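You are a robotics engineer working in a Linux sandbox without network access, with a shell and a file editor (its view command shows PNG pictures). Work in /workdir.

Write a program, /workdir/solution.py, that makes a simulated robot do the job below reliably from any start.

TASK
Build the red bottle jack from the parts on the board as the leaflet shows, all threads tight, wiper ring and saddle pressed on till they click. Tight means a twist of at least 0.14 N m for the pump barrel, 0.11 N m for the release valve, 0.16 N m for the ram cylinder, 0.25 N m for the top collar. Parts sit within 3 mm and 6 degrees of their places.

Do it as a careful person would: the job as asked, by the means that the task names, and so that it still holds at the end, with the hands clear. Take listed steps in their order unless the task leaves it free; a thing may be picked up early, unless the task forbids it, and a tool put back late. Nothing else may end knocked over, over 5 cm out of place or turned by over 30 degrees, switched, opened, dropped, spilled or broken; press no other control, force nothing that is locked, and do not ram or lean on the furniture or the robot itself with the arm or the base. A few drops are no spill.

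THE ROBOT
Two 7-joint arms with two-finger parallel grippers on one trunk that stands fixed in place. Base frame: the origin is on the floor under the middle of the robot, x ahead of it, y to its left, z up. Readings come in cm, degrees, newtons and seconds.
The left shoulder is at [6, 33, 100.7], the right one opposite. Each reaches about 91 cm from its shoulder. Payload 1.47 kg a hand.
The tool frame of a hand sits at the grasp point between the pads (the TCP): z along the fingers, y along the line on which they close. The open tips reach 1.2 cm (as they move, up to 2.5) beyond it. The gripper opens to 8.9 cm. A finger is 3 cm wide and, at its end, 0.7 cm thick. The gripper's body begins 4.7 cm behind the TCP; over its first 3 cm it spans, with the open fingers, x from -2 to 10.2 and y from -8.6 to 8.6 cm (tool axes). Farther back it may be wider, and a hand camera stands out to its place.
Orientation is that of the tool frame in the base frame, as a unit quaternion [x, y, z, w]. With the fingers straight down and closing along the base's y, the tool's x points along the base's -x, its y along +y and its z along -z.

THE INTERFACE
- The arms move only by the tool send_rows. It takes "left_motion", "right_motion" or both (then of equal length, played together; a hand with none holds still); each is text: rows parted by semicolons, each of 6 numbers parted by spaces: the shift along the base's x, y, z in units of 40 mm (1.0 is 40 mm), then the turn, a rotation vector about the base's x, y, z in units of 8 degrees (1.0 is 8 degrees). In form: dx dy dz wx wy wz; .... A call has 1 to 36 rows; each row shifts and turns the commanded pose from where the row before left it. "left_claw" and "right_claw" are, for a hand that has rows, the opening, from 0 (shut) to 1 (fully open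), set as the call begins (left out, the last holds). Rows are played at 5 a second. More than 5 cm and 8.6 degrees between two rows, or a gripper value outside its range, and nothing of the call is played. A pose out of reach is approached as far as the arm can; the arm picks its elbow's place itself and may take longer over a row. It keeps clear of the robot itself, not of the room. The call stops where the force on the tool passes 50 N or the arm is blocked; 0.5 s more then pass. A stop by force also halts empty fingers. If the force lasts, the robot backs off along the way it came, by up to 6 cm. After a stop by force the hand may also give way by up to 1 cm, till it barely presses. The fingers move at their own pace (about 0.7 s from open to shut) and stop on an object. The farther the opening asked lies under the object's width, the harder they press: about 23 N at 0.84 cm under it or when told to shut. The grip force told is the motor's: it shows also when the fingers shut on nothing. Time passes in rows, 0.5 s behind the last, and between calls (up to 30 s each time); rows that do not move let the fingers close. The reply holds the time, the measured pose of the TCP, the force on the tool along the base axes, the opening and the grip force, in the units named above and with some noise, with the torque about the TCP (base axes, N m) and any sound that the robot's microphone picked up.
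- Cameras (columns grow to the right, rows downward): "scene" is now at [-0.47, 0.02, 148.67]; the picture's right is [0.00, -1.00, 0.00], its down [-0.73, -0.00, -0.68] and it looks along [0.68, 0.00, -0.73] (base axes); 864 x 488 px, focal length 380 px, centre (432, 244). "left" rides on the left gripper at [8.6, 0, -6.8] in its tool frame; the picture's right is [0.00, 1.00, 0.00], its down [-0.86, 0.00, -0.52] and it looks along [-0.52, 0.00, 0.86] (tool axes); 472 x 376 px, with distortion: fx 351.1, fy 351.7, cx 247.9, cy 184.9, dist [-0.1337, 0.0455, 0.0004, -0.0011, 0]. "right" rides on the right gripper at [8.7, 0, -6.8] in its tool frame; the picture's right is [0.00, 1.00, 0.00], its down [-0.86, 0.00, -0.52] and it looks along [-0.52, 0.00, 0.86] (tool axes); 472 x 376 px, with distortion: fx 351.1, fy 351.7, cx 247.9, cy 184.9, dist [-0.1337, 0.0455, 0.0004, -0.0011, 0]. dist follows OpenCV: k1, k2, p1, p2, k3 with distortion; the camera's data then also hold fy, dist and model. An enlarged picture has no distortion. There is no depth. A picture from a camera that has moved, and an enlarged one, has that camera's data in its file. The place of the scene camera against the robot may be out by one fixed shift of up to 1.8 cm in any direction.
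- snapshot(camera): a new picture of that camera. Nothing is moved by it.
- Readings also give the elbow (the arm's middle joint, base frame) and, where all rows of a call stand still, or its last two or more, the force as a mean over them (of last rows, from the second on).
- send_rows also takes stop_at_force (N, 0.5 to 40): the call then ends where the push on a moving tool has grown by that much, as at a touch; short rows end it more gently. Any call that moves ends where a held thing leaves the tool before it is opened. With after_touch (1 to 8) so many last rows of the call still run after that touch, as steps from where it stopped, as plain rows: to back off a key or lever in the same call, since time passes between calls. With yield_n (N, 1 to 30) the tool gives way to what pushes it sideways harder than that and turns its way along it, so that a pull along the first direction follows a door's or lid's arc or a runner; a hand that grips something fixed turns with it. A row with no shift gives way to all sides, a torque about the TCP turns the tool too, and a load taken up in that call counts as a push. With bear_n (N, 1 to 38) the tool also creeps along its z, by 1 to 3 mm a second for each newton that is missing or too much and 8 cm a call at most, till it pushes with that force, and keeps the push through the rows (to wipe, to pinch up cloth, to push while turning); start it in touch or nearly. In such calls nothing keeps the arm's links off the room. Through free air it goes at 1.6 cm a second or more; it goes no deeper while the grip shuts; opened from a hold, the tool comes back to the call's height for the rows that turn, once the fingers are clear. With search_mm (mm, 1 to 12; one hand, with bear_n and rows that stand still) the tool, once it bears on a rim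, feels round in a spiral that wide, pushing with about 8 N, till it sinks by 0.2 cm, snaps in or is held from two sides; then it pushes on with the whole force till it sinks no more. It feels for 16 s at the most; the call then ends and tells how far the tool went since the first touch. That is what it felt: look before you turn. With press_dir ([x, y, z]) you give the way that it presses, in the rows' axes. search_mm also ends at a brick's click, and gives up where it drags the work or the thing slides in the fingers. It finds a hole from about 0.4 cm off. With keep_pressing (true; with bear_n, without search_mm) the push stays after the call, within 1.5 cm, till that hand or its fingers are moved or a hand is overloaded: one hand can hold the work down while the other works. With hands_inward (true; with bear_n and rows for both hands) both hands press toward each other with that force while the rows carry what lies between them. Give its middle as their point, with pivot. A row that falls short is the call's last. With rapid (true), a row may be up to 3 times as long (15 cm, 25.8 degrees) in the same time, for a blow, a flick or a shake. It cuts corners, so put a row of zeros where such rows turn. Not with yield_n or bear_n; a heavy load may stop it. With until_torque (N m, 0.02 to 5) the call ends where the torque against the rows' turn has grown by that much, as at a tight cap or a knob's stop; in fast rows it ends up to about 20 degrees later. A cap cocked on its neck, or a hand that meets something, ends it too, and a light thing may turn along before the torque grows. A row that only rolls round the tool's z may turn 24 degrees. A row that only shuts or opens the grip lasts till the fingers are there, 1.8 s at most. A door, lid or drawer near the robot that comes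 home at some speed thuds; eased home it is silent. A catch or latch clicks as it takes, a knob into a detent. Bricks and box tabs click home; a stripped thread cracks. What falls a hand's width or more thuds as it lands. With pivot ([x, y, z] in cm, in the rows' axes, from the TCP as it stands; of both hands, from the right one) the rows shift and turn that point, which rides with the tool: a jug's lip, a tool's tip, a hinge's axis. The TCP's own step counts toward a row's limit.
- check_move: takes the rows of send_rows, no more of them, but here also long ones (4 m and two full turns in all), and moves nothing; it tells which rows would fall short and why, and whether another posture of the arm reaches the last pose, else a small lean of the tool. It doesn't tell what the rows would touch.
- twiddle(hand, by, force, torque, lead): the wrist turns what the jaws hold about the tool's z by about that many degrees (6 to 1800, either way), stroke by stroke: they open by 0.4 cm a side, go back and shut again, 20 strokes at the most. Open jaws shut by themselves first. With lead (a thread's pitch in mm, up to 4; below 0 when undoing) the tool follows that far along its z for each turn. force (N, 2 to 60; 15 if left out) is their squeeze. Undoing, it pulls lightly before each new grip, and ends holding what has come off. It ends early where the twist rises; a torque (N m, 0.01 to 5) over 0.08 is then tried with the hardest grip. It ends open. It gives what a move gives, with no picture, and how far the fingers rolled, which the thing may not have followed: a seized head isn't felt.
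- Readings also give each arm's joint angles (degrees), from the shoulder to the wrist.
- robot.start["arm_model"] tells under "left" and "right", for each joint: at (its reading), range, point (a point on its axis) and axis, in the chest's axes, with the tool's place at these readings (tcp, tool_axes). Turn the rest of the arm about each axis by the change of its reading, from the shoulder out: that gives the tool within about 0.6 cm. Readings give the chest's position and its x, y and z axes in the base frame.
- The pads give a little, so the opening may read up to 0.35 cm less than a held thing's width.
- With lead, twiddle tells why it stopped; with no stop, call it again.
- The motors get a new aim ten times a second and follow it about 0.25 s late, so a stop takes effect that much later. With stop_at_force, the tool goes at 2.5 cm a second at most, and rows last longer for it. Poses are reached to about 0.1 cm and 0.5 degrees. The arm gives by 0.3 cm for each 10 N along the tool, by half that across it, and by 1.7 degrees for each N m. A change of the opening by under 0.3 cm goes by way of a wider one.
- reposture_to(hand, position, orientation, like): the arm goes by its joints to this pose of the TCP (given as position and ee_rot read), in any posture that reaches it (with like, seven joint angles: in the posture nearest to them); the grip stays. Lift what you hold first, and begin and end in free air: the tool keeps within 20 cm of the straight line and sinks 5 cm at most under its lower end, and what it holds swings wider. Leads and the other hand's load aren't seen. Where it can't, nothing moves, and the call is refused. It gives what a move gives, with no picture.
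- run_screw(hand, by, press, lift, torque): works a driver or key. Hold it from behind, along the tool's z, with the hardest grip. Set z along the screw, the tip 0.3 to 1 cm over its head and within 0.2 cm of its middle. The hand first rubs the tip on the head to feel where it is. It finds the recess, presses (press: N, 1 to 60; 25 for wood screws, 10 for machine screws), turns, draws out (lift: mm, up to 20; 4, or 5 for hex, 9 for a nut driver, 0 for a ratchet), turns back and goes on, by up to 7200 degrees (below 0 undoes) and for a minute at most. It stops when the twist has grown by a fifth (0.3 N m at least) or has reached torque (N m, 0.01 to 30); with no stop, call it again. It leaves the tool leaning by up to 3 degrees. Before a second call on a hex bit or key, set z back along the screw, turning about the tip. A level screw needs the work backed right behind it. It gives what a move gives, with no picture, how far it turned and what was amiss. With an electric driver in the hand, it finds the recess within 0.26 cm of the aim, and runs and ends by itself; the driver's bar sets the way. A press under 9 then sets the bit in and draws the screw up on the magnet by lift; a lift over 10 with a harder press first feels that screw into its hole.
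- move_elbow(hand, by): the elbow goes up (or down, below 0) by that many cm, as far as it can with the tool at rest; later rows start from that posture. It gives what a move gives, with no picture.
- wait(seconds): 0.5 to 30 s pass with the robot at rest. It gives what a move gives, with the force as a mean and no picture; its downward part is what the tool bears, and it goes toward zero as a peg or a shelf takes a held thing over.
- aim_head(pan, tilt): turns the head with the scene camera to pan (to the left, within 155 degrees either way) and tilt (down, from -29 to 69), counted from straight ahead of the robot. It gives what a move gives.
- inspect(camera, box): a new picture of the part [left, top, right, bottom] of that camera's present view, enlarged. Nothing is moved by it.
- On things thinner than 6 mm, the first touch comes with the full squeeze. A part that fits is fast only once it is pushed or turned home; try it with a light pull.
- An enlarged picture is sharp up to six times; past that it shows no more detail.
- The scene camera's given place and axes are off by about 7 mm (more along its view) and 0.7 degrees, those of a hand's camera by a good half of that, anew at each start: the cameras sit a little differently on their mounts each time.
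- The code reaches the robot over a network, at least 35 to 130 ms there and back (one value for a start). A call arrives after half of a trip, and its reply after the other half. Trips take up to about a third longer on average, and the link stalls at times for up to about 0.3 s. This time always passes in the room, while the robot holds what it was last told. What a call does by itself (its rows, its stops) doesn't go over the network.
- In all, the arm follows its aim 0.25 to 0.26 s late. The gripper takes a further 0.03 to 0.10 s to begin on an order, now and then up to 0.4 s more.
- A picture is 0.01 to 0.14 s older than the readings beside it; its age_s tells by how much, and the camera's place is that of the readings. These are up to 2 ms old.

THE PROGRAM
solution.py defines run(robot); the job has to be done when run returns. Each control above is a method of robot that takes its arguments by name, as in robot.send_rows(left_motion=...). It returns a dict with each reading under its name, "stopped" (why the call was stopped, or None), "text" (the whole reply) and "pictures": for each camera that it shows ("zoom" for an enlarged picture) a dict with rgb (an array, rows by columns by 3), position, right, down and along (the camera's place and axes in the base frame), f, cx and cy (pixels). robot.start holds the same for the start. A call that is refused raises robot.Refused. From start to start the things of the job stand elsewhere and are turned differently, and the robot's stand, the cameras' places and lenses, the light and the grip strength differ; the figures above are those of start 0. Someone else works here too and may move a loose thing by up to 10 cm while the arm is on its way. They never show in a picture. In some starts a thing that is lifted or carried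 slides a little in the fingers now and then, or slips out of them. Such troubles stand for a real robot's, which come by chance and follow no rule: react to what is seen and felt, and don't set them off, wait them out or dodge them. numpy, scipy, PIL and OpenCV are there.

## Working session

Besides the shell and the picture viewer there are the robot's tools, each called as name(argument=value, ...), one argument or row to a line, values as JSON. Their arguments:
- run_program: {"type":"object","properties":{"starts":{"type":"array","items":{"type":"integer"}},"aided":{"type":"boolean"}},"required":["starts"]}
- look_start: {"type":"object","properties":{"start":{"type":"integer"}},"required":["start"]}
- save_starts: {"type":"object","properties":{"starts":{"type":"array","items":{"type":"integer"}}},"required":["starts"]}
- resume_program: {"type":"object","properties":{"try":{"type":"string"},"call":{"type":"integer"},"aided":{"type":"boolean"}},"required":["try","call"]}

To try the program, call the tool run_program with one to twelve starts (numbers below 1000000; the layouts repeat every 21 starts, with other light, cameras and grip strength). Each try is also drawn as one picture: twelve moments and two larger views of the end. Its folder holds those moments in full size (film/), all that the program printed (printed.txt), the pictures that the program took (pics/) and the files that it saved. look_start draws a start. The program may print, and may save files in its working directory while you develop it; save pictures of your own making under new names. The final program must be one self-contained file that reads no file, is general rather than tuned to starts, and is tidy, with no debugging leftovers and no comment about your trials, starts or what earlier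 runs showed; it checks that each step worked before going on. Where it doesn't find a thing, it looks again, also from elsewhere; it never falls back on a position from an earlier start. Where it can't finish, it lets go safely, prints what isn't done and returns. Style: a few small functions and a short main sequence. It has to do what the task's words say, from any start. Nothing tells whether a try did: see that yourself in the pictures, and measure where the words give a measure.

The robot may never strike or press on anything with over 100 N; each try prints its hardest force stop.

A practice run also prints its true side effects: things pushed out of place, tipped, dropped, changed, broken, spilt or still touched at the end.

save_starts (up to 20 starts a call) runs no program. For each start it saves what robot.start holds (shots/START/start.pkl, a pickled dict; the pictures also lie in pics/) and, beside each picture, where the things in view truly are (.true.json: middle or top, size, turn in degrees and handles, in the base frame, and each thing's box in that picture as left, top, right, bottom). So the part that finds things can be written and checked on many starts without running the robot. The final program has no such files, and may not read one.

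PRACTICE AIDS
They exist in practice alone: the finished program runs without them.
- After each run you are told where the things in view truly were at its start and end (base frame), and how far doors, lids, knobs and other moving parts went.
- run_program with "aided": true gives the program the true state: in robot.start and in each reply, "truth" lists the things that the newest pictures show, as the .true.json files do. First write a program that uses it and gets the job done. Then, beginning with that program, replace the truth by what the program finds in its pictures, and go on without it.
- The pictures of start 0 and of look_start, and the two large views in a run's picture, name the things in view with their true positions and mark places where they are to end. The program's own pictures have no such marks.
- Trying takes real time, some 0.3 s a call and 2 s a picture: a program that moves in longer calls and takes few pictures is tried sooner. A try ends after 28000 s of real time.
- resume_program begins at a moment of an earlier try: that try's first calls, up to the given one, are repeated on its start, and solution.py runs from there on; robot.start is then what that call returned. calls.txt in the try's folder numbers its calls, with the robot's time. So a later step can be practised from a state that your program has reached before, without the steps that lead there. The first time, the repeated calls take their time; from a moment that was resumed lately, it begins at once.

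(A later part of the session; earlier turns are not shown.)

run_program(
  starts=[211,228,231,233,236,237,239,241,242,244,245],
)

```text
start 211: the program ran to its end; ended at 1703 s after 1207 calls; force stops 0; side effects: none; picture: runs/033_start211/film.png
truly, at the start (base frame, cm): check valve middle [47.2, 12.8, 86.9], turned -2.0 degrees; pump plunger middle [63.0, -26.9, 90.1], turned 7.0 degrees; tank seal middle [54.0, 19.5, 88.9], turned -90.0 degrees; oil tank middle [61.6, 24.0, 92.2], turned 165.0 degrees; ram middle [63.0, -13.8, 94.5], turned -90.0 degrees; pump barrel middle [62.4, -31.6, 88.3], turned 41.0 degrees; release valve middle [53.5, 11.2, 89.4], turned -90.0 degrees; ram cylinder middle [76.2, 26.0, 91.6], turned 39.0 degrees; top collar middle [71.5, -11.8, 87.2], turned 5.0 degrees; wiper ring middle [52.7, 3.5, 89.0], turned -90.0 degrees; saddle middle [46.5, -9.4, 87.1], turned -145.0 degrees; vice jaw middle [45.7, -43.5, 93.0], slid to 0.0 (shut 0.0, open 8.0); vice screw bar middle [38.3, -43.5, 90.6], turned to 0.0 degrees (shut 0.0, open 200.0); jack board middle [58.5, -1.0, 87.7], turned -90.0 degrees; jack base middle [62.0, -1.0, 89.1], turned -90.0 degrees; jack leaflet middle [60.1, 53.1, 99.3], turned -89.0 degrees
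truly, at the end (base frame, cm): check valve middle [61.8, -6.3, 89.1], turned -43.0 degrees; pump plunger middle [61.9, -6.2, 93.9], turned -129.0 degrees; tank seal middle [62.0, -1.0, 89.7], turned 78.0 degrees; oil tank middle [62.0, -1.0, 94.8], turned -167.0 degrees; ram middle [62.0, -1.1, 96.5], turned -12.0 degrees; pump barrel middle [61.9, -6.3, 92.5], turned 128.0 degrees; release valve middle [62.1, 4.1, 90.3], turned 93.0 degrees; ram cylinder middle [62.0, -1.1, 95.0], turned 74.0 degrees; top collar middle [62.0, -1.1, 100.8], turned 44.0 degrees; wiper ring middle [62.0, -1.1, 102.6], turned 18.0 degrees; saddle middle [62.0, -1.1, 103.6], turned -129.0 degrees; vice jaw middle [45.7, -43.5, 93.0], slid to 0.0 (shut 0.0, open 8.0); vice screw bar middle [38.3, -43.5, 90.6], turned to 0.0 degrees (shut 0.0, open 200.0); jack leaflet middle [60.1, 53.1, 99.3], turned -89.0 degrees
truly, parts that move: vice jaw slides from 0 (shut) to 80 (open) mm: 0 at the start, 0 to 0 on the way, 0 at the end; vice screw bar turns from 0 (shut) to 200 (open) degrees: 0 at the start, 0 to 0 on the way, 0 at the end; tool drawer slides from 0 (shut) to 320 (open) mm: 0 at the start, 0 to 0 on the way, 0 at the end; rag drawer slides from 0 (shut) to 320 (open) mm: 0 at the start, 0 to 0 on the way, 0 at the end
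The check valve is fitted.
The pump barrel is fitted.
The pump plunger is fitted.
The release valve is fitted.
The ram cylinder is fitted.
The tank seal is fitted.
Trying again, as the left arm finds no way to its goal.
The oil tank is fitted.
The ram is fitted.
The top collar is fitted.
The wiper ring is fitted.
The saddle is fitted.
The jack is built.

start 228: the program ran to its end; ended at 1636 s after 1066 calls; force stops 0; side effects: none; picture: runs/033_start228/film.png
truly, at the start (base frame, cm): check valve middle [38.8, 58.5, 88.3], turned -31.0 degrees; pump plunger middle [47.1, 34.4, 88.7], turned -109.0 degrees; tank seal middle [27.9, 62.6, 88.9], turned -45.0 degrees; oil tank middle [43.7, 79.4, 88.7], turned -41.0 degrees; ram middle [57.8, 45.4, 94.5], turned -45.0 degrees; pump barrel middle [46.4, 40.9, 89.7], turned 89.0 degrees; release valve middle [33.4, 56.4, 89.4], turned -45.0 degrees; ram cylinder middle [37.0, 43.4, 91.6], turned 168.0 degrees; top collar middle [63.1, 22.6, 88.2], turned 112.0 degrees; wiper ring middle [38.3, 50.4, 89.0], turned -45.0 degrees; saddle middle [70.0, 28.2, 87.1], turned 153.0 degrees; vice screw bar middle [61.4, 6.9, 90.6], turned to 0.0 degrees (shut 0.0, open 200.0); vice jaw middle [66.6, 12.2, 93.0], slid to 0.0 (shut 0.0, open 8.0); jack board middle [45.6, 51.3, 87.7], turned -45.0 degrees; jack base middle [48.1, 53.8, 89.1], turned -45.0 degrees
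truly, at the end (base frame, cm): check valve middle [51.8, 49.9, 89.1], turned -76.0 degrees; pump plunger middle [51.8, 50.0, 93.9], turned -104.0 degrees; tank seal middle [48.1, 53.7, 89.7], turned 124.0 degrees; oil tank middle [48.1, 53.8, 94.8], turned -101.0 degrees; ram middle [48.1, 53.7, 96.5], turned -56.0 degrees; pump barrel middle [51.7, 50.0, 92.5], turned 1.0 degrees; release valve middle [44.5, 57.4, 90.3], turned 140.0 degrees; ram cylinder middle [48.1, 53.7, 95.0], turned -10.0 degrees; top collar middle [48.1, 53.7, 100.8], turned 110.0 degrees; wiper ring middle [48.1, 53.7, 102.6], turned -175.0 degrees; saddle middle [48.1, 53.7, 103.6], turned 102.0 degrees; vice screw bar middle [61.4, 6.9, 90.6], turned to 0.0 degrees (shut 0.0, open 200.0); jack leaflet middle [9.3, 88.2, 99.3], turned -50.0 degrees; vice jaw middle [66.6, 12.2, 93.0], slid to 0.0 (shut 0.0, open 8.0)
truly, parts that move: vice screw bar turns from 0 (shut) to 200 (open) degrees: 0 at the start, 0 to 0 on the way, 0 at the end; vice jaw slides from 0 (shut) to 80 (open) mm: 0 at the start, 0 to 0 on the way, 0 at the end; tool drawer slides from 0 (shut) to 320 (open) mm: 0 at the start, 0 to 0 on the way, 0 at the end; rag drawer slides from 0 (shut) to 320 (open) mm: 0 at the start, 0 to 0 on the way, 0 at the end
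The check valve is fitted.
The pump barrel is fitted.
The pump plunger is fitted.
The release valve is fitted.
The ram cylinder is fitted.
The tank seal is fitted.
The oil tank is fitted.
The ram is fitted.
The top collar is fitted.
The wiper ring is fitted.
The saddle is fitted.
The jack is built.

start 231: the program ran to its end; ended at 1804 s after 1247 calls; force stops 0; side effects: none; picture: runs/033_start231/film.png
truly, at the start (base frame, cm): check valve middle [53.9, -9.4, 88.3], turned -122.0 degrees; pump plunger middle [42.0, -12.8, 88.7], turned -52.0 degrees; tank seal middle [49.0, 24.5, 88.9], turned -90.0 degrees; oil tank middle [57.1, 28.4, 92.2], turned 32.0 degrees; ram middle [58.0, -8.8, 94.5], turned -90.0 degrees; pump barrel middle [63.3, -8.2, 89.7], turned 168.0 degrees; release valve middle [48.5, 16.2, 89.4], turned -90.0 degrees; ram cylinder middle [53.8, 16.1, 93.0], turned -105.0 degrees; top collar middle [52.9, -23.5, 88.6], turned -178.0 degrees; wiper ring middle [47.7, 8.5, 89.0], turned -90.0 degrees; saddle middle [66.0, -13.2, 87.5], turned -94.0 degrees; jack board middle [53.5, 4.0, 87.7], turned -90.0 degrees; jack base middle [57.0, 4.0, 89.1], turned -90.0 degrees; vice jaw middle [40.7, -38.5, 93.0], slid to 0.0 (shut 0.0, open 8.0); vice screw bar middle [33.3, -38.5, 90.6], turned to 0.0 degrees (shut 0.0, open 200.0); sanding block middle [72.5, 12.5, 87.5], turned -32.0 degrees
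truly, at the end (base frame, cm): pump plunger middle [57.0, -1.2, 93.9], turned -47.0 degrees; tank seal middle [57.1, 4.0, 89.7], turned 77.0 degrees; oil tank middle [57.0, 4.0, 94.8], turned 28.0 degrees; ram middle [57.1, 4.0, 96.5], turned -104.0 degrees; pump barrel middle [57.0, -1.2, 92.5], turned 34.0 degrees; release valve middle [57.1, 9.2, 90.3], turned 89.0 degrees; ram cylinder middle [57.0, 4.0, 95.0], turned 65.0 degrees; top collar middle [57.0, 4.0, 100.8], turned -144.0 degrees; wiper ring middle [57.0, 4.0, 102.6], turned 71.0 degrees; saddle middle [57.1, 4.0, 103.6], turned -39.0 degrees; vice jaw middle [40.7, -38.5, 93.0], slid to 0.0 (shut 0.0, open 8.0); vice screw bar middle [33.3, -38.5, 90.6], turned to 0.0 degrees (shut 0.0, open 200.0); jack leaflet middle [53.0, 59.6, 99.3], turned -86.0 degrees
truly, parts that move: vice jaw slides from 0 (shut) to 80 (open) mm: 0 at the start, 0 to 0 on the way, 0 at the end; vice screw bar turns from 0 (shut) to 200 (open) degrees: 0 at the start, 0 to 0 on the way, 0 at the end; rag drawer slides from 0 (shut) to 320 (open) mm: 0 at the start, 0 to 0 on the way, 0 at the end; tool drawer slides from 0 (shut) to 320 (open) mm: 0 at the start, 0 to 0 on the way, 0 at the end
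Trying again, as the check valve is no longer where it was.
Looking for the check valve.
The check valve is fitted.
The pump barrel is fitted.
The pump plunger is fitted.
The release valve is fitted.
The ram cylinder is fitted.
The tank seal is fitted.
The oil tank is fitted.
The ram is fitted.
The top collar is fitted.
The wiper ring is fitted.
The saddle is fitted.
The jack is built.

start 233: the program ran to its end; ended at 1353 s after 1022 calls; force stops 0; side effects: none; picture: runs/033_start233/film.png
truly, at the start (base frame, cm): check valve middle [71.2, -5.6, 86.7], turned 92.0 degrees; pump plunger middle [47.7, -2.1, 88.7], turned -2.0 degrees; tank seal middle [54.0, 29.5, 88.9], turned -90.0 degrees; oil tank middle [66.5, 31.4, 92.2], turned 29.0 degrees; ram middle [63.0, -3.8, 94.5], turned -90.0 degrees; pump barrel middle [50.1, -14.9, 89.7], turned 33.0 degrees; release valve middle [53.5, 21.2, 89.4], turned -90.0 degrees; ram cylinder middle [48.9, 3.8, 93.0], turned -79.0 degrees; top collar middle [55.6, -22.7, 88.0], turned -90.0 degrees; wiper ring middle [52.7, 13.5, 89.0], turned -90.0 degrees; saddle middle [72.8, 7.0, 87.1], turned 167.0 degrees; vice jaw middle [45.8, -33.5, 93.0], slid to 0.0 (shut 0.0, open 8.0); vice screw bar middle [38.3, -33.5, 90.6], turned to 0.0 degrees (shut 0.0, open 200.0); jack board middle [58.5, 9.0, 87.7], turned -90.0 degrees; jack base middle [62.0, 9.0, 89.1], turned -90.0 degrees
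truly, at the end (base frame, cm): check valve middle [62.0, 3.7, 89.1], turned 150.0 degrees; pump plunger middle [47.7, -2.1, 88.7], turned -2.0 degrees; tank seal middle [54.0, 29.5, 88.9], turned -90.0 degrees; oil tank middle [66.5, 31.4, 92.2], turned 29.0 degrees; ram middle [63.0, -3.8, 94.5], turned -90.0 degrees; pump barrel middle [50.1, -14.9, 89.7], turned 33.0 degrees; release valve middle [53.5, 21.2, 89.4], turned -90.0 degrees; ram cylinder middle [48.9, 3.8, 93.0], turned -79.0 degrees; top collar middle [55.6, -22.7, 88.0], turned -90.0 degrees; wiper ring middle [52.7, 13.5, 89.0], turned -90.0 degrees; saddle middle [72.8, 7.0, 87.1], turned 167.0 degrees; vice jaw middle [45.8, -33.5, 93.0], slid to 0.0 (shut 0.0, open 8.0); vice screw bar middle [38.3, -33.5, 90.6], turned to 0.0 degrees (shut 0.0, open 200.0); jack leaflet middle [59.2, 61.9, 99.3], turned -91.0 degrees
truly, parts that move: vice jaw slides from 0 (shut) to 80 (open) mm: 0 at the start, 0 to 0 on the way, 0 at the end; vice screw bar turns from 0 (shut) to 200 (open) degrees: 0 at the start, 0 to 0 on the way, 0 at the end; rag drawer slides from 0 (shut) to 320 (open) mm: 0 at the start, 0 to 0 on the way, 0 at the end; tool drawer slides from 0 (shut) to 320 (open) mm: 0 at the start, 0 to 0 on the way, 0 at the end
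Trying again, as the check valve has slid too far in the fingers.
Looking for the check valve.
Held up, as there is no room to take the check valve and fit it.
Held up, as there is no room to take the check valve and fit it.
Held up, as there is no room to take the check valve and fit it.
Not fitted: check valve, pump barrel, pump plunger, release valve, ram cylinder, tank seal, oil tank, ram, top collar, wiper ring, saddle

start 236: the program ran to its end; ended at 2162 s after 1559 calls; force stops 0; side effects: none; picture: runs/033_start236/film.png
truly, at the start (base frame, cm): check valve middle [41.8, 15.8, 86.7], turned -90.0 degrees; pump plunger middle [66.2, -8.4, 88.7], turned -174.0 degrees; tank seal middle [49.0, 24.5, 88.9], turned -90.0 degrees; oil tank middle [60.5, 27.3, 92.2], turned 27.0 degrees; ram middle [58.0, -8.8, 94.5], turned -90.0 degrees; pump barrel middle [62.1, -10.4, 89.7], turned -27.0 degrees; release valve middle [48.5, 16.2, 89.4], turned -90.0 degrees; ram cylinder middle [54.2, 15.0, 93.0], turned -108.0 degrees; top collar middle [58.3, -26.9, 87.2], turned 162.0 degrees; wiper ring middle [47.7, 8.5, 89.0], turned -90.0 degrees; saddle middle [67.5, 1.3, 87.1], turned -40.0 degrees; jack board middle [53.5, 4.0, 87.7], turned -90.0 degrees; jack base middle [57.0, 4.0, 89.1], turned -90.0 degrees; vice jaw middle [40.7, -38.5, 93.0], slid to 0.0 (shut 0.0, open 8.0); vice screw bar middle [33.3, -38.5, 90.6], turned to 0.0 degrees (shut 0.0, open 200.0)
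truly, at the end (base frame, cm): pump plunger middle [57.0, -1.1, 93.9], turned 33.0 degrees; tank seal middle [57.0, 4.1, 89.7], turned 71.0 degrees; oil tank middle [57.0, 4.1, 94.8], turned 132.0 degrees; ram middle [57.1, 4.1, 96.5], turned -57.0 degrees; pump barrel middle [56.9, -1.1, 92.5], turned -134.0 degrees; release valve middle [57.1, 9.3, 90.3], turned 92.0 degrees; top collar middle [57.0, 4.1, 100.8], turned 172.0 degrees; wiper ring middle [57.0, 4.1, 102.6], turned 87.0 degrees; saddle middle [57.1, 4.1, 103.6], turned -82.0 degrees; vice jaw middle [40.7, -38.5, 93.0], slid to 0.0 (shut 0.0, open 8.0); vice screw bar middle [33.3, -38.5, 90.6], turned to 0.0 degrees (shut 0.0, open 200.0); jack leaflet middle [55.7, 59.5, 99.3], turned -90.0 degrees
truly, parts that move: vice jaw slides from 0 (shut) to 80 (open) mm: 0 at the start, 0 to 0 on the way, 0 at the end; vice screw bar turns from 0 (shut) to 200 (open) degrees: 0 at the start, 0 to 0 on the way, 0 at the end; rag drawer slides from 0 (shut) to 320 (open) mm: 0 at the start, 0 to 0 on the way, 0 at the end; tool drawer slides from 0 (shut) to 320 (open) mm: 0 at the start, 0 to 0 on the way, 0 at the end
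The check valve is fitted.
The pump barrel is fitted.
The pump plunger is fitted.
Trying again, as the hand met something beside the release valve.
Trying again, as the ram cylinder is no longer where it was.
Looking for the ram cylinder.
The release valve is fitted.
The ram cylinder is fitted.
The tank seal is fitted.
The oil tank is fitted.
The ram is fitted.
The top collar is fitted.
The wiper ring is fitted.
Looking for the saddle.
The saddle is fitted.
The jack is built.

start 237: the program ran to its end; ended at 1571 s after 1063 calls; force stops 0; side effects: none; picture: runs/033_start237/film.png
truly, at the start (base frame, cm): check valve middle [58.3, -1.2, 88.3], turned 93.0 degrees; pump plunger middle [51.3, -14.9, 88.7], turned 5.0 degrees; tank seal middle [59.0, 19.5, 88.9], turned -90.0 degrees; oil tank middle [69.5, 21.8, 92.2], turned -166.0 degrees; ram middle [68.0, -13.8, 94.5], turned -90.0 degrees; pump barrel middle [51.9, -31.6, 88.3], turned -167.0 degrees; release valve middle [58.5, 11.2, 89.4], turned -90.0 degrees; ram cylinder middle [63.0, 26.4, 93.0], turned -10.0 degrees; top collar middle [70.7, -29.8, 88.4], turned 52.0 degrees; wiper ring middle [57.7, 3.5, 89.0], turned -90.0 degrees; saddle middle [54.6, 10.7, 88.5], turned -40.0 degrees; vice screw bar middle [43.3, -43.5, 90.6], turned to 0.0 degrees (shut 0.0, open 200.0); vice jaw middle [50.7, -43.5, 93.0], slid to 0.0 (shut 0.0, open 8.0); jack board middle [63.5, -1.0, 87.7], turned -90.0 degrees; jack base middle [67.0, -1.0, 89.1], turned -90.0 degrees
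truly, at the end (base frame, cm): check valve middle [66.9, -6.1, 89.1], turned -14.0 degrees; pump plunger middle [66.9, -6.1, 93.9], turned -108.0 degrees; tank seal middle [67.0, -1.0, 89.7], turned 91.0 degrees; oil tank middle [67.0, -1.0, 94.8], turned 113.0 degrees; ram middle [67.0, -1.0, 96.5], turned -172.0 degrees; pump barrel middle [66.9, -6.2, 92.5], turned -127.0 degrees; release valve middle [67.0, 4.2, 90.3], turned -87.0 degrees; ram cylinder middle [67.0, -1.0, 95.0], turned -94.0 degrees; top collar middle [67.0, -1.0, 100.8], turned 177.0 degrees; wiper ring middle [67.0, -1.0, 102.6], turned -8.0 degrees; saddle middle [67.0, -1.0, 103.6], turned -136.0 degrees; vice jaw middle [50.7, -43.5, 93.0], slid to 0.0 (shut 0.0, open 8.0); vice screw bar middle [43.3, -43.5, 90.6], turned to 0.0 degrees (shut 0.0, open 200.0); jack leaflet middle [64.1, 55.4, 99.3], turned -91.0 degrees
truly, parts that move: vice screw bar turns from 0 (shut) to 200 (open) degrees: 0 at the start, 0 to 0 on the way, 0 at the end; vice jaw slides from 0 (shut) to 80 (open) mm: 0 at the start, 0 to 0 on the way, 0 at the end; rag drawer slides from 0 (shut) to 320 (open) mm: 0 at the start, 0 to 0 on the way, 0 at the end; tool drawer slides from 0 (shut) to 320 (open) mm: 0 at the start, 0 to 0 on the way, 0 at the end
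The check valve is fitted.
The pump barrel is fitted.
The pump plunger is fitted.
The release valve is fitted.
The ram cylinder is fitted.
The tank seal is fitted.
The oil tank is fitted.
The ram is fitted.
The top collar is fitted.
The wiper ring is fitted.
The saddle is fitted.
The jack is built.

start 239: the program ran to its end; ended at 2219 s after 1502 calls; force stops 0; side effects: none; picture: runs/033_start239/film.png
truly, at the start (base frame, cm): check valve middle [56.9, -25.7, 88.3], turned 25.0 degrees; pump plunger middle [57.5, -17.1, 90.1], turned 96.0 degrees; tank seal middle [54.0, 14.5, 88.9], turned -90.0 degrees; oil tank middle [61.3, 12.1, 92.2], turned 12.0 degrees; ram middle [63.0, -18.8, 94.5], turned -90.0 degrees; pump barrel middle [58.7, -38.1, 87.1], turned -177.0 degrees; release valve middle [53.5, 6.2, 89.4], turned -90.0 degrees; ram cylinder middle [70.7, 17.0, 91.6], turned 149.0 degrees; top collar middle [67.3, -28.6, 88.6], turned -14.0 degrees; wiper ring middle [52.7, -1.5, 89.0], turned -90.0 degrees; saddle middle [70.9, -10.7, 87.1], turned -92.0 degrees; vice screw bar middle [38.3, -48.5, 90.6], turned to 0.0 degrees (shut 0.0, open 200.0); vice jaw middle [45.7, -48.5, 93.0], slid to 0.0 (shut 0.0, open 8.0); jack board middle [58.5, -6.0, 87.7], turned -90.0 degrees; jack base middle [62.0, -6.0, 89.1], turned -90.0 degrees
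truly, at the end (base frame, cm): check valve middle [61.9, -11.1, 89.1], turned 50.0 degrees; pump plunger middle [61.9, -11.1, 93.9], turned 116.0 degrees; tank seal middle [62.0, -6.0, 89.7], turned -134.0 degrees; oil tank middle [62.1, -5.9, 94.8], turned -142.0 degrees; ram middle [62.1, -5.9, 96.5], turned -79.0 degrees; pump barrel middle [61.9, -11.1, 92.5], turned -152.0 degrees; release valve middle [62.1, -0.7, 90.3], turned 92.0 degrees; ram cylinder middle [62.0, -5.9, 95.0], turned 118.0 degrees; top collar middle [62.0, -5.9, 100.8], turned 113.0 degrees; wiper ring middle [62.0, -5.9, 102.6], turned 165.0 degrees; saddle middle [62.1, -5.9, 103.6], turned -145.0 degrees; vice jaw middle [45.7, -48.5, 93.0], slid to 0.0 (shut 0.0, open 8.0); vice screw bar middle [38.3, -48.5, 90.6], turned to 0.0 degrees (shut 0.0, open 200.0); jack leaflet middle [58.8, 46.2, 99.3], turned -87.0 degrees
truly, parts that move: vice screw bar turns from 0 (shut) to 200 (open) degrees: 0 at the start, 0 to 0 on the way, 0 at the end; vice jaw slides from 0 (shut) to 80 (open) mm: 0 at the start, 0 to 0 on the way, 0 at the end; rag drawer slides from 0 (shut) to 320 (open) mm: 0 at the start, 0 to 0 on the way, 0 at the end; tool drawer slides from 0 (shut) to 320 (open) mm: 0 at the start, 0 to 0 on the way, 0 at the end
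The check valve is fitted.
Trying again, as the right arm did not get there (out of reach).
Trying again, as the left arm did not get there (stopped in row 3 (left hand): the held thing left the tool; the commanded pose is now the measured one).
The pump barrel slipped out of the fingers.
Looking for the pump barrel.
The pump barrel is fitted.
The pump plunger is fitted.
The release valve is fitted.
The ram cylinder is fitted.
The tank seal is fitted.
The oil tank is fitted.
The ram is fitted.
The top collar is fitted.
The wiper ring is fitted.
The saddle is fitted.
The jack is built.

start 241: the program ran to its end; ended at 1720 s after 1198 calls; force stops 0; side effects: none; picture: runs/033_start241/film.png
truly, at the start (base frame, cm): check valve middle [54.7, -26.7, 86.9], turned -15.0 degrees; pump plunger middle [48.5, 2.0, 88.0], turned 51.0 degrees; tank seal middle [54.0, 24.5, 88.9], turned -90.0 degrees; oil tank middle [66.6, 25.2, 92.2], turned -117.0 degrees; ram middle [63.0, -8.8, 94.5], turned -90.0 degrees; pump barrel middle [49.9, -5.3, 89.7], turned 154.0 degrees; release valve middle [53.5, 16.2, 89.4], turned -90.0 degrees; ram cylinder middle [67.4, 14.4, 93.0], turned 47.0 degrees; top collar middle [60.1, -27.8, 87.2], turned 85.0 degrees; wiper ring middle [52.7, 8.5, 89.0], turned -90.0 degrees; saddle middle [46.2, 22.0, 87.4], turned -92.0 degrees; jack board middle [58.5, 4.0, 87.7], turned -90.0 degrees; vice jaw middle [45.7, -38.5, 93.0], slid to 0.0 (shut 0.0, open 8.0); jack base middle [62.0, 4.0, 89.1], turned -90.0 degrees; vice screw bar middle [38.3, -38.5, 90.6], turned to 0.0 degrees (shut 0.0, open 200.0)
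truly, at the end (base frame, cm): pump plunger middle [62.0, -1.2, 93.9], turned -16.0 degrees; tank seal middle [62.1, 4.1, 89.7], turned 71.0 degrees; oil tank middle [62.1, 4.0, 94.8], turned 109.0 degrees; ram middle [62.1, 4.1, 96.5], turned -139.0 degrees; pump barrel middle [62.0, -1.2, 92.5], turned -160.0 degrees; release valve middle [62.1, 9.2, 90.3], turned -89.0 degrees; ram cylinder middle [62.1, 4.0, 95.0], turned 172.0 degrees; top collar middle [62.1, 4.0, 100.8], turned -121.0 degrees; wiper ring middle [62.1, 4.0, 102.6], turned 29.0 degrees; saddle middle [62.1, 4.1, 103.6], turned 145.0 degrees; vice jaw middle [45.7, -38.5, 93.0], slid to 0.0 (shut 0.0, open 8.0); vice screw bar middle [38.3, -38.5, 90.6], turned to 0.0 degrees (shut 0.0, open 200.0); jack leaflet middle [59.4, 56.2, 99.3], turned -94.0 degrees
truly, parts that move: vice jaw slides from 0 (shut) to 80 (open) mm: 0 at the start, 0 to 0 on the way, 0 at the end; vice screw bar turns from 0 (shut) to 200 (open) degrees: 0 at the start, 0 to 0 on the way, 0 at the end; tool drawer slides from 0 (shut) to 320 (open) mm: 0 at the start, 0 to 0 on the way, 0 at the end; rag drawer slides from 0 (shut) to 320 (open) mm: 0 at the start, 0 to 0 on the way, 0 at the end
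The check valve is fitted.
The pump barrel is fitted.
The pump plunger is fitted.
The release valve is fitted.
The ram cylinder is fitted.
The tank seal is fitted.
The oil tank is fitted.
The ram is fitted.
The top collar is fitted.
The wiper ring is fitted.
The saddle is fitted.
The jack is built.

start 242: the program ran to its end; ended at 1455 s after 1015 calls; force stops 0; side effects: none; picture: runs/033_start242/film.png
truly, at the start (base frame, cm): check valve middle [42.0, 16.0, 86.9], turned 2.0 degrees; pump plunger middle [61.7, -10.9, 90.1], turned -23.0 degrees; tank seal middle [49.0, 19.5, 88.9], turned -90.0 degrees; oil tank middle [59.7, 26.0, 92.2], turned 81.0 degrees; ram middle [58.0, -13.8, 94.5], turned -90.0 degrees; pump barrel middle [41.6, 3.2, 88.3], turned 121.0 degrees; release valve middle [48.5, 11.2, 89.4], turned -90.0 degrees; ram cylinder middle [53.6, -15.0, 93.0], turned 16.0 degrees; top collar middle [60.6, -28.6, 88.6], turned -108.0 degrees; wiper ring middle [47.7, 3.5, 89.0], turned -90.0 degrees; saddle middle [66.4, -14.3, 87.1], turned 169.0 degrees; jack board middle [53.5, -1.0, 87.7], turned -90.0 degrees; jack base middle [57.0, -1.0, 89.1], turned -90.0 degrees; vice jaw middle [40.7, -43.5, 93.0], slid to 0.0 (shut 0.0, open 8.0); vice screw bar middle [33.3, -43.5, 90.6], turned to 0.0 degrees (shut 0.0, open 200.0); sanding block middle [72.5, 7.5, 87.5], turned -32.0 degrees
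truly, at the end (base frame, cm): check valve middle [57.0, -6.1, 89.1], turned -17.0 degrees; pump plunger middle [56.9, -6.2, 93.9], turned 49.0 degrees; tank seal middle [57.1, -0.9, 89.7], turned 73.0 degrees; oil tank middle [57.0, -0.9, 94.8], turned -20.0 degrees; ram middle [57.0, -0.9, 96.5], turned -138.0 degrees; pump barrel middle [57.0, -6.2, 92.5], turned 18.0 degrees; release valve middle [57.1, 4.3, 90.3], turned -92.0 degrees; ram cylinder middle [57.0, -1.0, 95.0], turned 124.0 degrees; top collar middle [57.0, -1.0, 100.8], turned -131.0 degrees; wiper ring middle [57.0, -1.0, 102.6], turned -45.0 degrees; saddle middle [57.0, -0.9, 103.6], turned 149.0 degrees; vice jaw middle [40.7, -43.5, 93.0], slid to 0.0 (shut 0.0, open 8.0); vice screw bar middle [33.3, -43.5, 90.6], turned to 0.0 degrees (shut 0.0, open 200.0); jack leaflet middle [53.9, 53.4, 99.3], turned -90.0 degrees
truly, parts that move: vice jaw slides from 0 (shut) to 80 (open) mm: 0 at the start, 0 to 0 on the way, 0 at the end; vice screw bar turns from 0 (shut) to 200 (open) degrees: 0 at the start, 0 to 0 on the way, 0 at the end; tool drawer slides from 0 (shut) to 320 (open) mm: 0 at the start, 0 to 0 on the way, 0 at the end; rag drawer slides from 0 (shut) to 320 (open) mm: 0 at the start, 0 to 0 on the way, 0 at the end
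The check valve is fitted.
The pump barrel is fitted.
The pump plunger is fitted.
The release valve is fitted.
The ram cylinder is fitted.
The tank seal is fitted.
The oil tank is fitted.
The ram is fitted.
The top collar is fitted.
The wiper ring is fitted.
The saddle is fitted.
The jack is built.

start 244: the program ran to its end; ended at 1977 s after 1336 calls; force stops 0; side effects: none; picture: runs/033_start244/film.png
truly, at the start (base frame, cm): check valve middle [70.3, -0.1, 86.8], turned -90.0 degrees; pump plunger middle [49.9, -25.6, 88.7], turned 141.0 degrees; tank seal middle [54.0, 24.5, 88.9], turned -90.0 degrees; oil tank middle [77.4, 22.9, 88.7], turned 85.0 degrees; ram middle [63.0, -8.8, 94.5], turned -90.0 degrees; pump barrel middle [59.9, 14.0, 89.7], turned 12.0 degrees; release valve middle [53.5, 16.2, 89.4], turned -90.0 degrees; ram cylinder middle [46.6, 16.7, 91.6], turned 130.0 degrees; top collar middle [67.2, -22.6, 88.6], turned -47.0 degrees; wiper ring middle [52.7, 8.5, 89.0], turned -90.0 degrees; saddle middle [47.0, 0.2, 87.1], turned 78.0 degrees; jack leaflet middle [57.2, 60.8, 99.3], turned -91.0 degrees; vice jaw middle [45.7, -38.5, 93.0], slid to 0.0 (shut 0.0, open 8.0); vice screw bar middle [38.3, -38.5, 90.6], turned to 0.0 degrees (shut 0.0, open 200.0); jack board middle [58.5, 4.0, 87.7], turned -90.0 degrees; stone cover middle [52.5, 96.7, 97.5], turned to 0.0 degrees (shut 0.0, open 85.0)
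truly, at the end (base frame, cm): check valve middle [61.9, -1.2, 89.1], turned -91.0 degrees; pump plunger middle [61.9, -1.2, 93.9], turned -166.0 degrees; tank seal middle [62.0, 4.0, 89.7], turned 74.0 degrees; oil tank middle [62.0, 4.0, 94.8], turned 120.0 degrees; ram middle [62.0, 3.9, 96.5], turned -84.0 degrees; pump barrel middle [61.9, -1.2, 92.5], turned -103.0 degrees; release valve middle [62.1, 9.2, 90.3], turned -91.0 degrees; ram cylinder middle [62.0, 4.0, 95.0], turned -9.0 degrees; top collar middle [62.0, 4.0, 100.8], turned -139.0 degrees; wiper ring middle [62.0, 4.0, 102.6], turned 136.0 degrees; saddle middle [62.0, 3.9, 103.6], turned 53.0 degrees; vice jaw middle [45.7, -38.5, 93.0], slid to 0.0 (shut 0.0, open 8.0); vice screw bar middle [38.3, -38.5, 90.6], turned to 0.0 degrees (shut 0.0, open 200.0); jack leaflet middle [57.2, 60.8, 99.3], turned -91.0 degrees
truly, parts that move: vice jaw slides from 0 (shut) to 80 (open) mm: 0 at the start, 0 to 0 on the way, 0 at the end; vice screw bar turns from 0 (shut) to 200 (open) degrees: 0 at the start, 0 to 0 on the way, 0 at the end; stone cover turns from 0 (shut) to 85 (open) degrees: 0 at the start, 0 to 0 on the way, 0 at the end; rag drawer slides from 0 (shut) to 320 (open) mm: 0 at the start, 0 to 0 on the way, 0 at the end; tool drawer slides from 0 (shut) to 320 (open) mm: 0 at the start, 0 to 0 on the way, 0 at the end
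The check valve is fitted.
The pump barrel is fitted.
Trying again, as the fingers met something beside the pump plunger.
The pump plunger is fitted.
The release valve is fitted.
The ram cylinder is fitted.
The tank seal is fitted.
The oil tank is fitted.
The ram is fitted.
Trying again, as the top collar sticks on its way in.
The top collar is fitted.
The wiper ring is fitted.
The saddle is fitted.
The jack is built.

start 245: the program ran to its end; ended at 1543 s after 1067 calls; force stops 0; side effects: none; picture: runs/033_start245/film.png
truly, at the start (base frame, cm): check valve middle [57.7, -21.0, 88.3], turned -47.0 degrees; pump plunger middle [60.3, -33.4, 90.1], turned 180.0 degrees; tank seal middle [54.0, 9.5, 88.9], turned -90.0 degrees; oil tank middle [67.4, 10.3, 92.2], turned -164.0 degrees; ram middle [63.0, -23.8, 94.5], turned -90.0 degrees; pump barrel middle [46.7, -37.5, 88.3], turned -112.0 degrees; release valve middle [53.5, 1.2, 89.4], turned -90.0 degrees; ram cylinder middle [46.8, -5.2, 91.6], turned 105.0 degrees; top collar middle [66.4, -37.6, 88.6], turned 123.0 degrees; wiper ring middle [52.7, -6.5, 89.0], turned -90.0 degrees; saddle middle [50.4, -17.0, 88.5], turned -73.0 degrees; jack board middle [58.5, -11.0, 87.7], turned -90.0 degrees; jack base middle [62.0, -11.0, 89.1], turned -90.0 degrees; vice screw bar middle [38.3, -53.5, 90.6], turned to 0.0 degrees (shut 0.0, open 200.0); vice jaw middle [45.7, -53.5, 93.0], slid to 0.0 (shut 0.0, open 8.0); jack leaflet middle [57.1, 42.4, 99.3], turned -92.0 degrees
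truly, at the end (base frame, cm): check valve middle [61.9, -16.3, 89.1], turned 0.0 degrees; pump plunger middle [61.9, -16.2, 93.9], turned 166.0 degrees; tank seal middle [61.9, -11.0, 89.7], turned 88.0 degrees; oil tank middle [61.9, -11.0, 94.8], turned -117.0 degrees; ram middle [62.0, -11.0, 96.5], turned -133.0 degrees; pump barrel middle [61.9, -16.2, 92.5], turned -161.0 degrees; release valve middle [62.1, -5.8, 90.3], turned -92.0 degrees; ram cylinder middle [62.0, -11.0, 95.0], turned -91.0 degrees; top collar middle [62.0, -11.0, 100.8], turned -89.0 degrees; wiper ring middle [62.0, -11.0, 102.6], turned -165.0 degrees; saddle middle [62.0, -11.0, 103.6], turned -107.0 degrees; vice jaw middle [45.7, -53.5, 93.0], slid to 0.0 (shut 0.0, open 8.0); vice screw bar middle [38.3, -53.5, 90.6], turned to 0.0 degrees (shut 0.0, open 200.0); jack leaflet middle [57.1, 42.4, 99.3], turned -92.0 degrees
truly, parts that move: vice screw bar turns from 0 (shut) to 200 (open) degrees: 0 at the start, 0 to 0 on the way, 0 at the end; vice jaw slides from 0 (shut) to 80 (open) mm: 0 at the start, 0 to 0 on the way, 0 at the end; rag drawer slides from 0 (shut) to 320 (open) mm: 0 at the start, 0 to 0 on the way, 0 at the end; tool drawer slides from 0 (shut) to 320 (open) mm: 0 at the start, 0 to 0 on the way, 0 at the end
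The check valve is fitted.
The pump barrel is fitted.
The pump plunger is fitted.
The release valve is fitted.
The ram cylinder is fitted.
The tank seal is fitted.
The oil tank is fitted.
The ram is fitted.
The top collar is fitted.
The wiper ring is fitted.
The saddle is fitted.
The jack is built.
```

```bash
cd /workdir; ls dev dev/src; wc -l dev/src/*.py; ls runs | tail -15; cat runs/033_start233/printed.txt
```

```text
dev:
ba0.py
boardtest.py
build.sh
chaos.py
chaos2.py
cl.py
col.py
cover.py
crop.py
data
det.py
det1.py
devtools.py
dims.py
elb.py
exp0.py
exp1.py
fake.py
flipsum.py
fliptest.py
gt.py
heldtest.py
lg.sh
lib0.py
lib1.py
main_mech.py
meas.py
memwatch.sh
mkstate.py
mont.py
off.py
ov.py
ov2.py
ovl.py
parktest.py
plantest.py
pt.sh
rank.py
src
src_v0
src_v1
src_v2
src_v3
src_v4
src_v5
st.py
sub.py
survey_prog.py
t.py
tab.py
tours.py

dev/src:
a_base.py
b_parts.py
c_arm.py
d_view.py
e_fit.py
f_find.py
g_site.py
h_plan.py
i_look.py
j_work.py
z_dev.py
  203 dev/src/a_base.py
  105 dev/src/b_parts.py
  233 dev/src/c_arm.py
  148 dev/src/d_view.py
   54 dev/src/e_fit.py
  193 dev/src/f_find.py
   79 dev/src/g_site.py
  245 dev/src/h_plan.py
  206 dev/src/i_look.py
  389 dev/src/j_work.py
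    1 dev/src/z_dev.py
 1856 total
032_start226
032_start228
032_start234
032_start240
033_start211
033_start228
033_start231
033_start233
033_start236
033_start237
033_start239
033_start241
033_start242
033_start244
033_start245
Trying again, as the check valve has slid too far in the fingers.
Looking for the check valve.
Held up, as there is no room to take the check valve and fit it.
Held up, as there is no room to take the check valve and fit it.
Held up, as there is no room to take the check valve and fit it.
Not fitted: check valve, pump barrel, pump plunger, release valve, ram cylinder, tank seal, oil tank, ram, top collar, wiper ring, saddle
```

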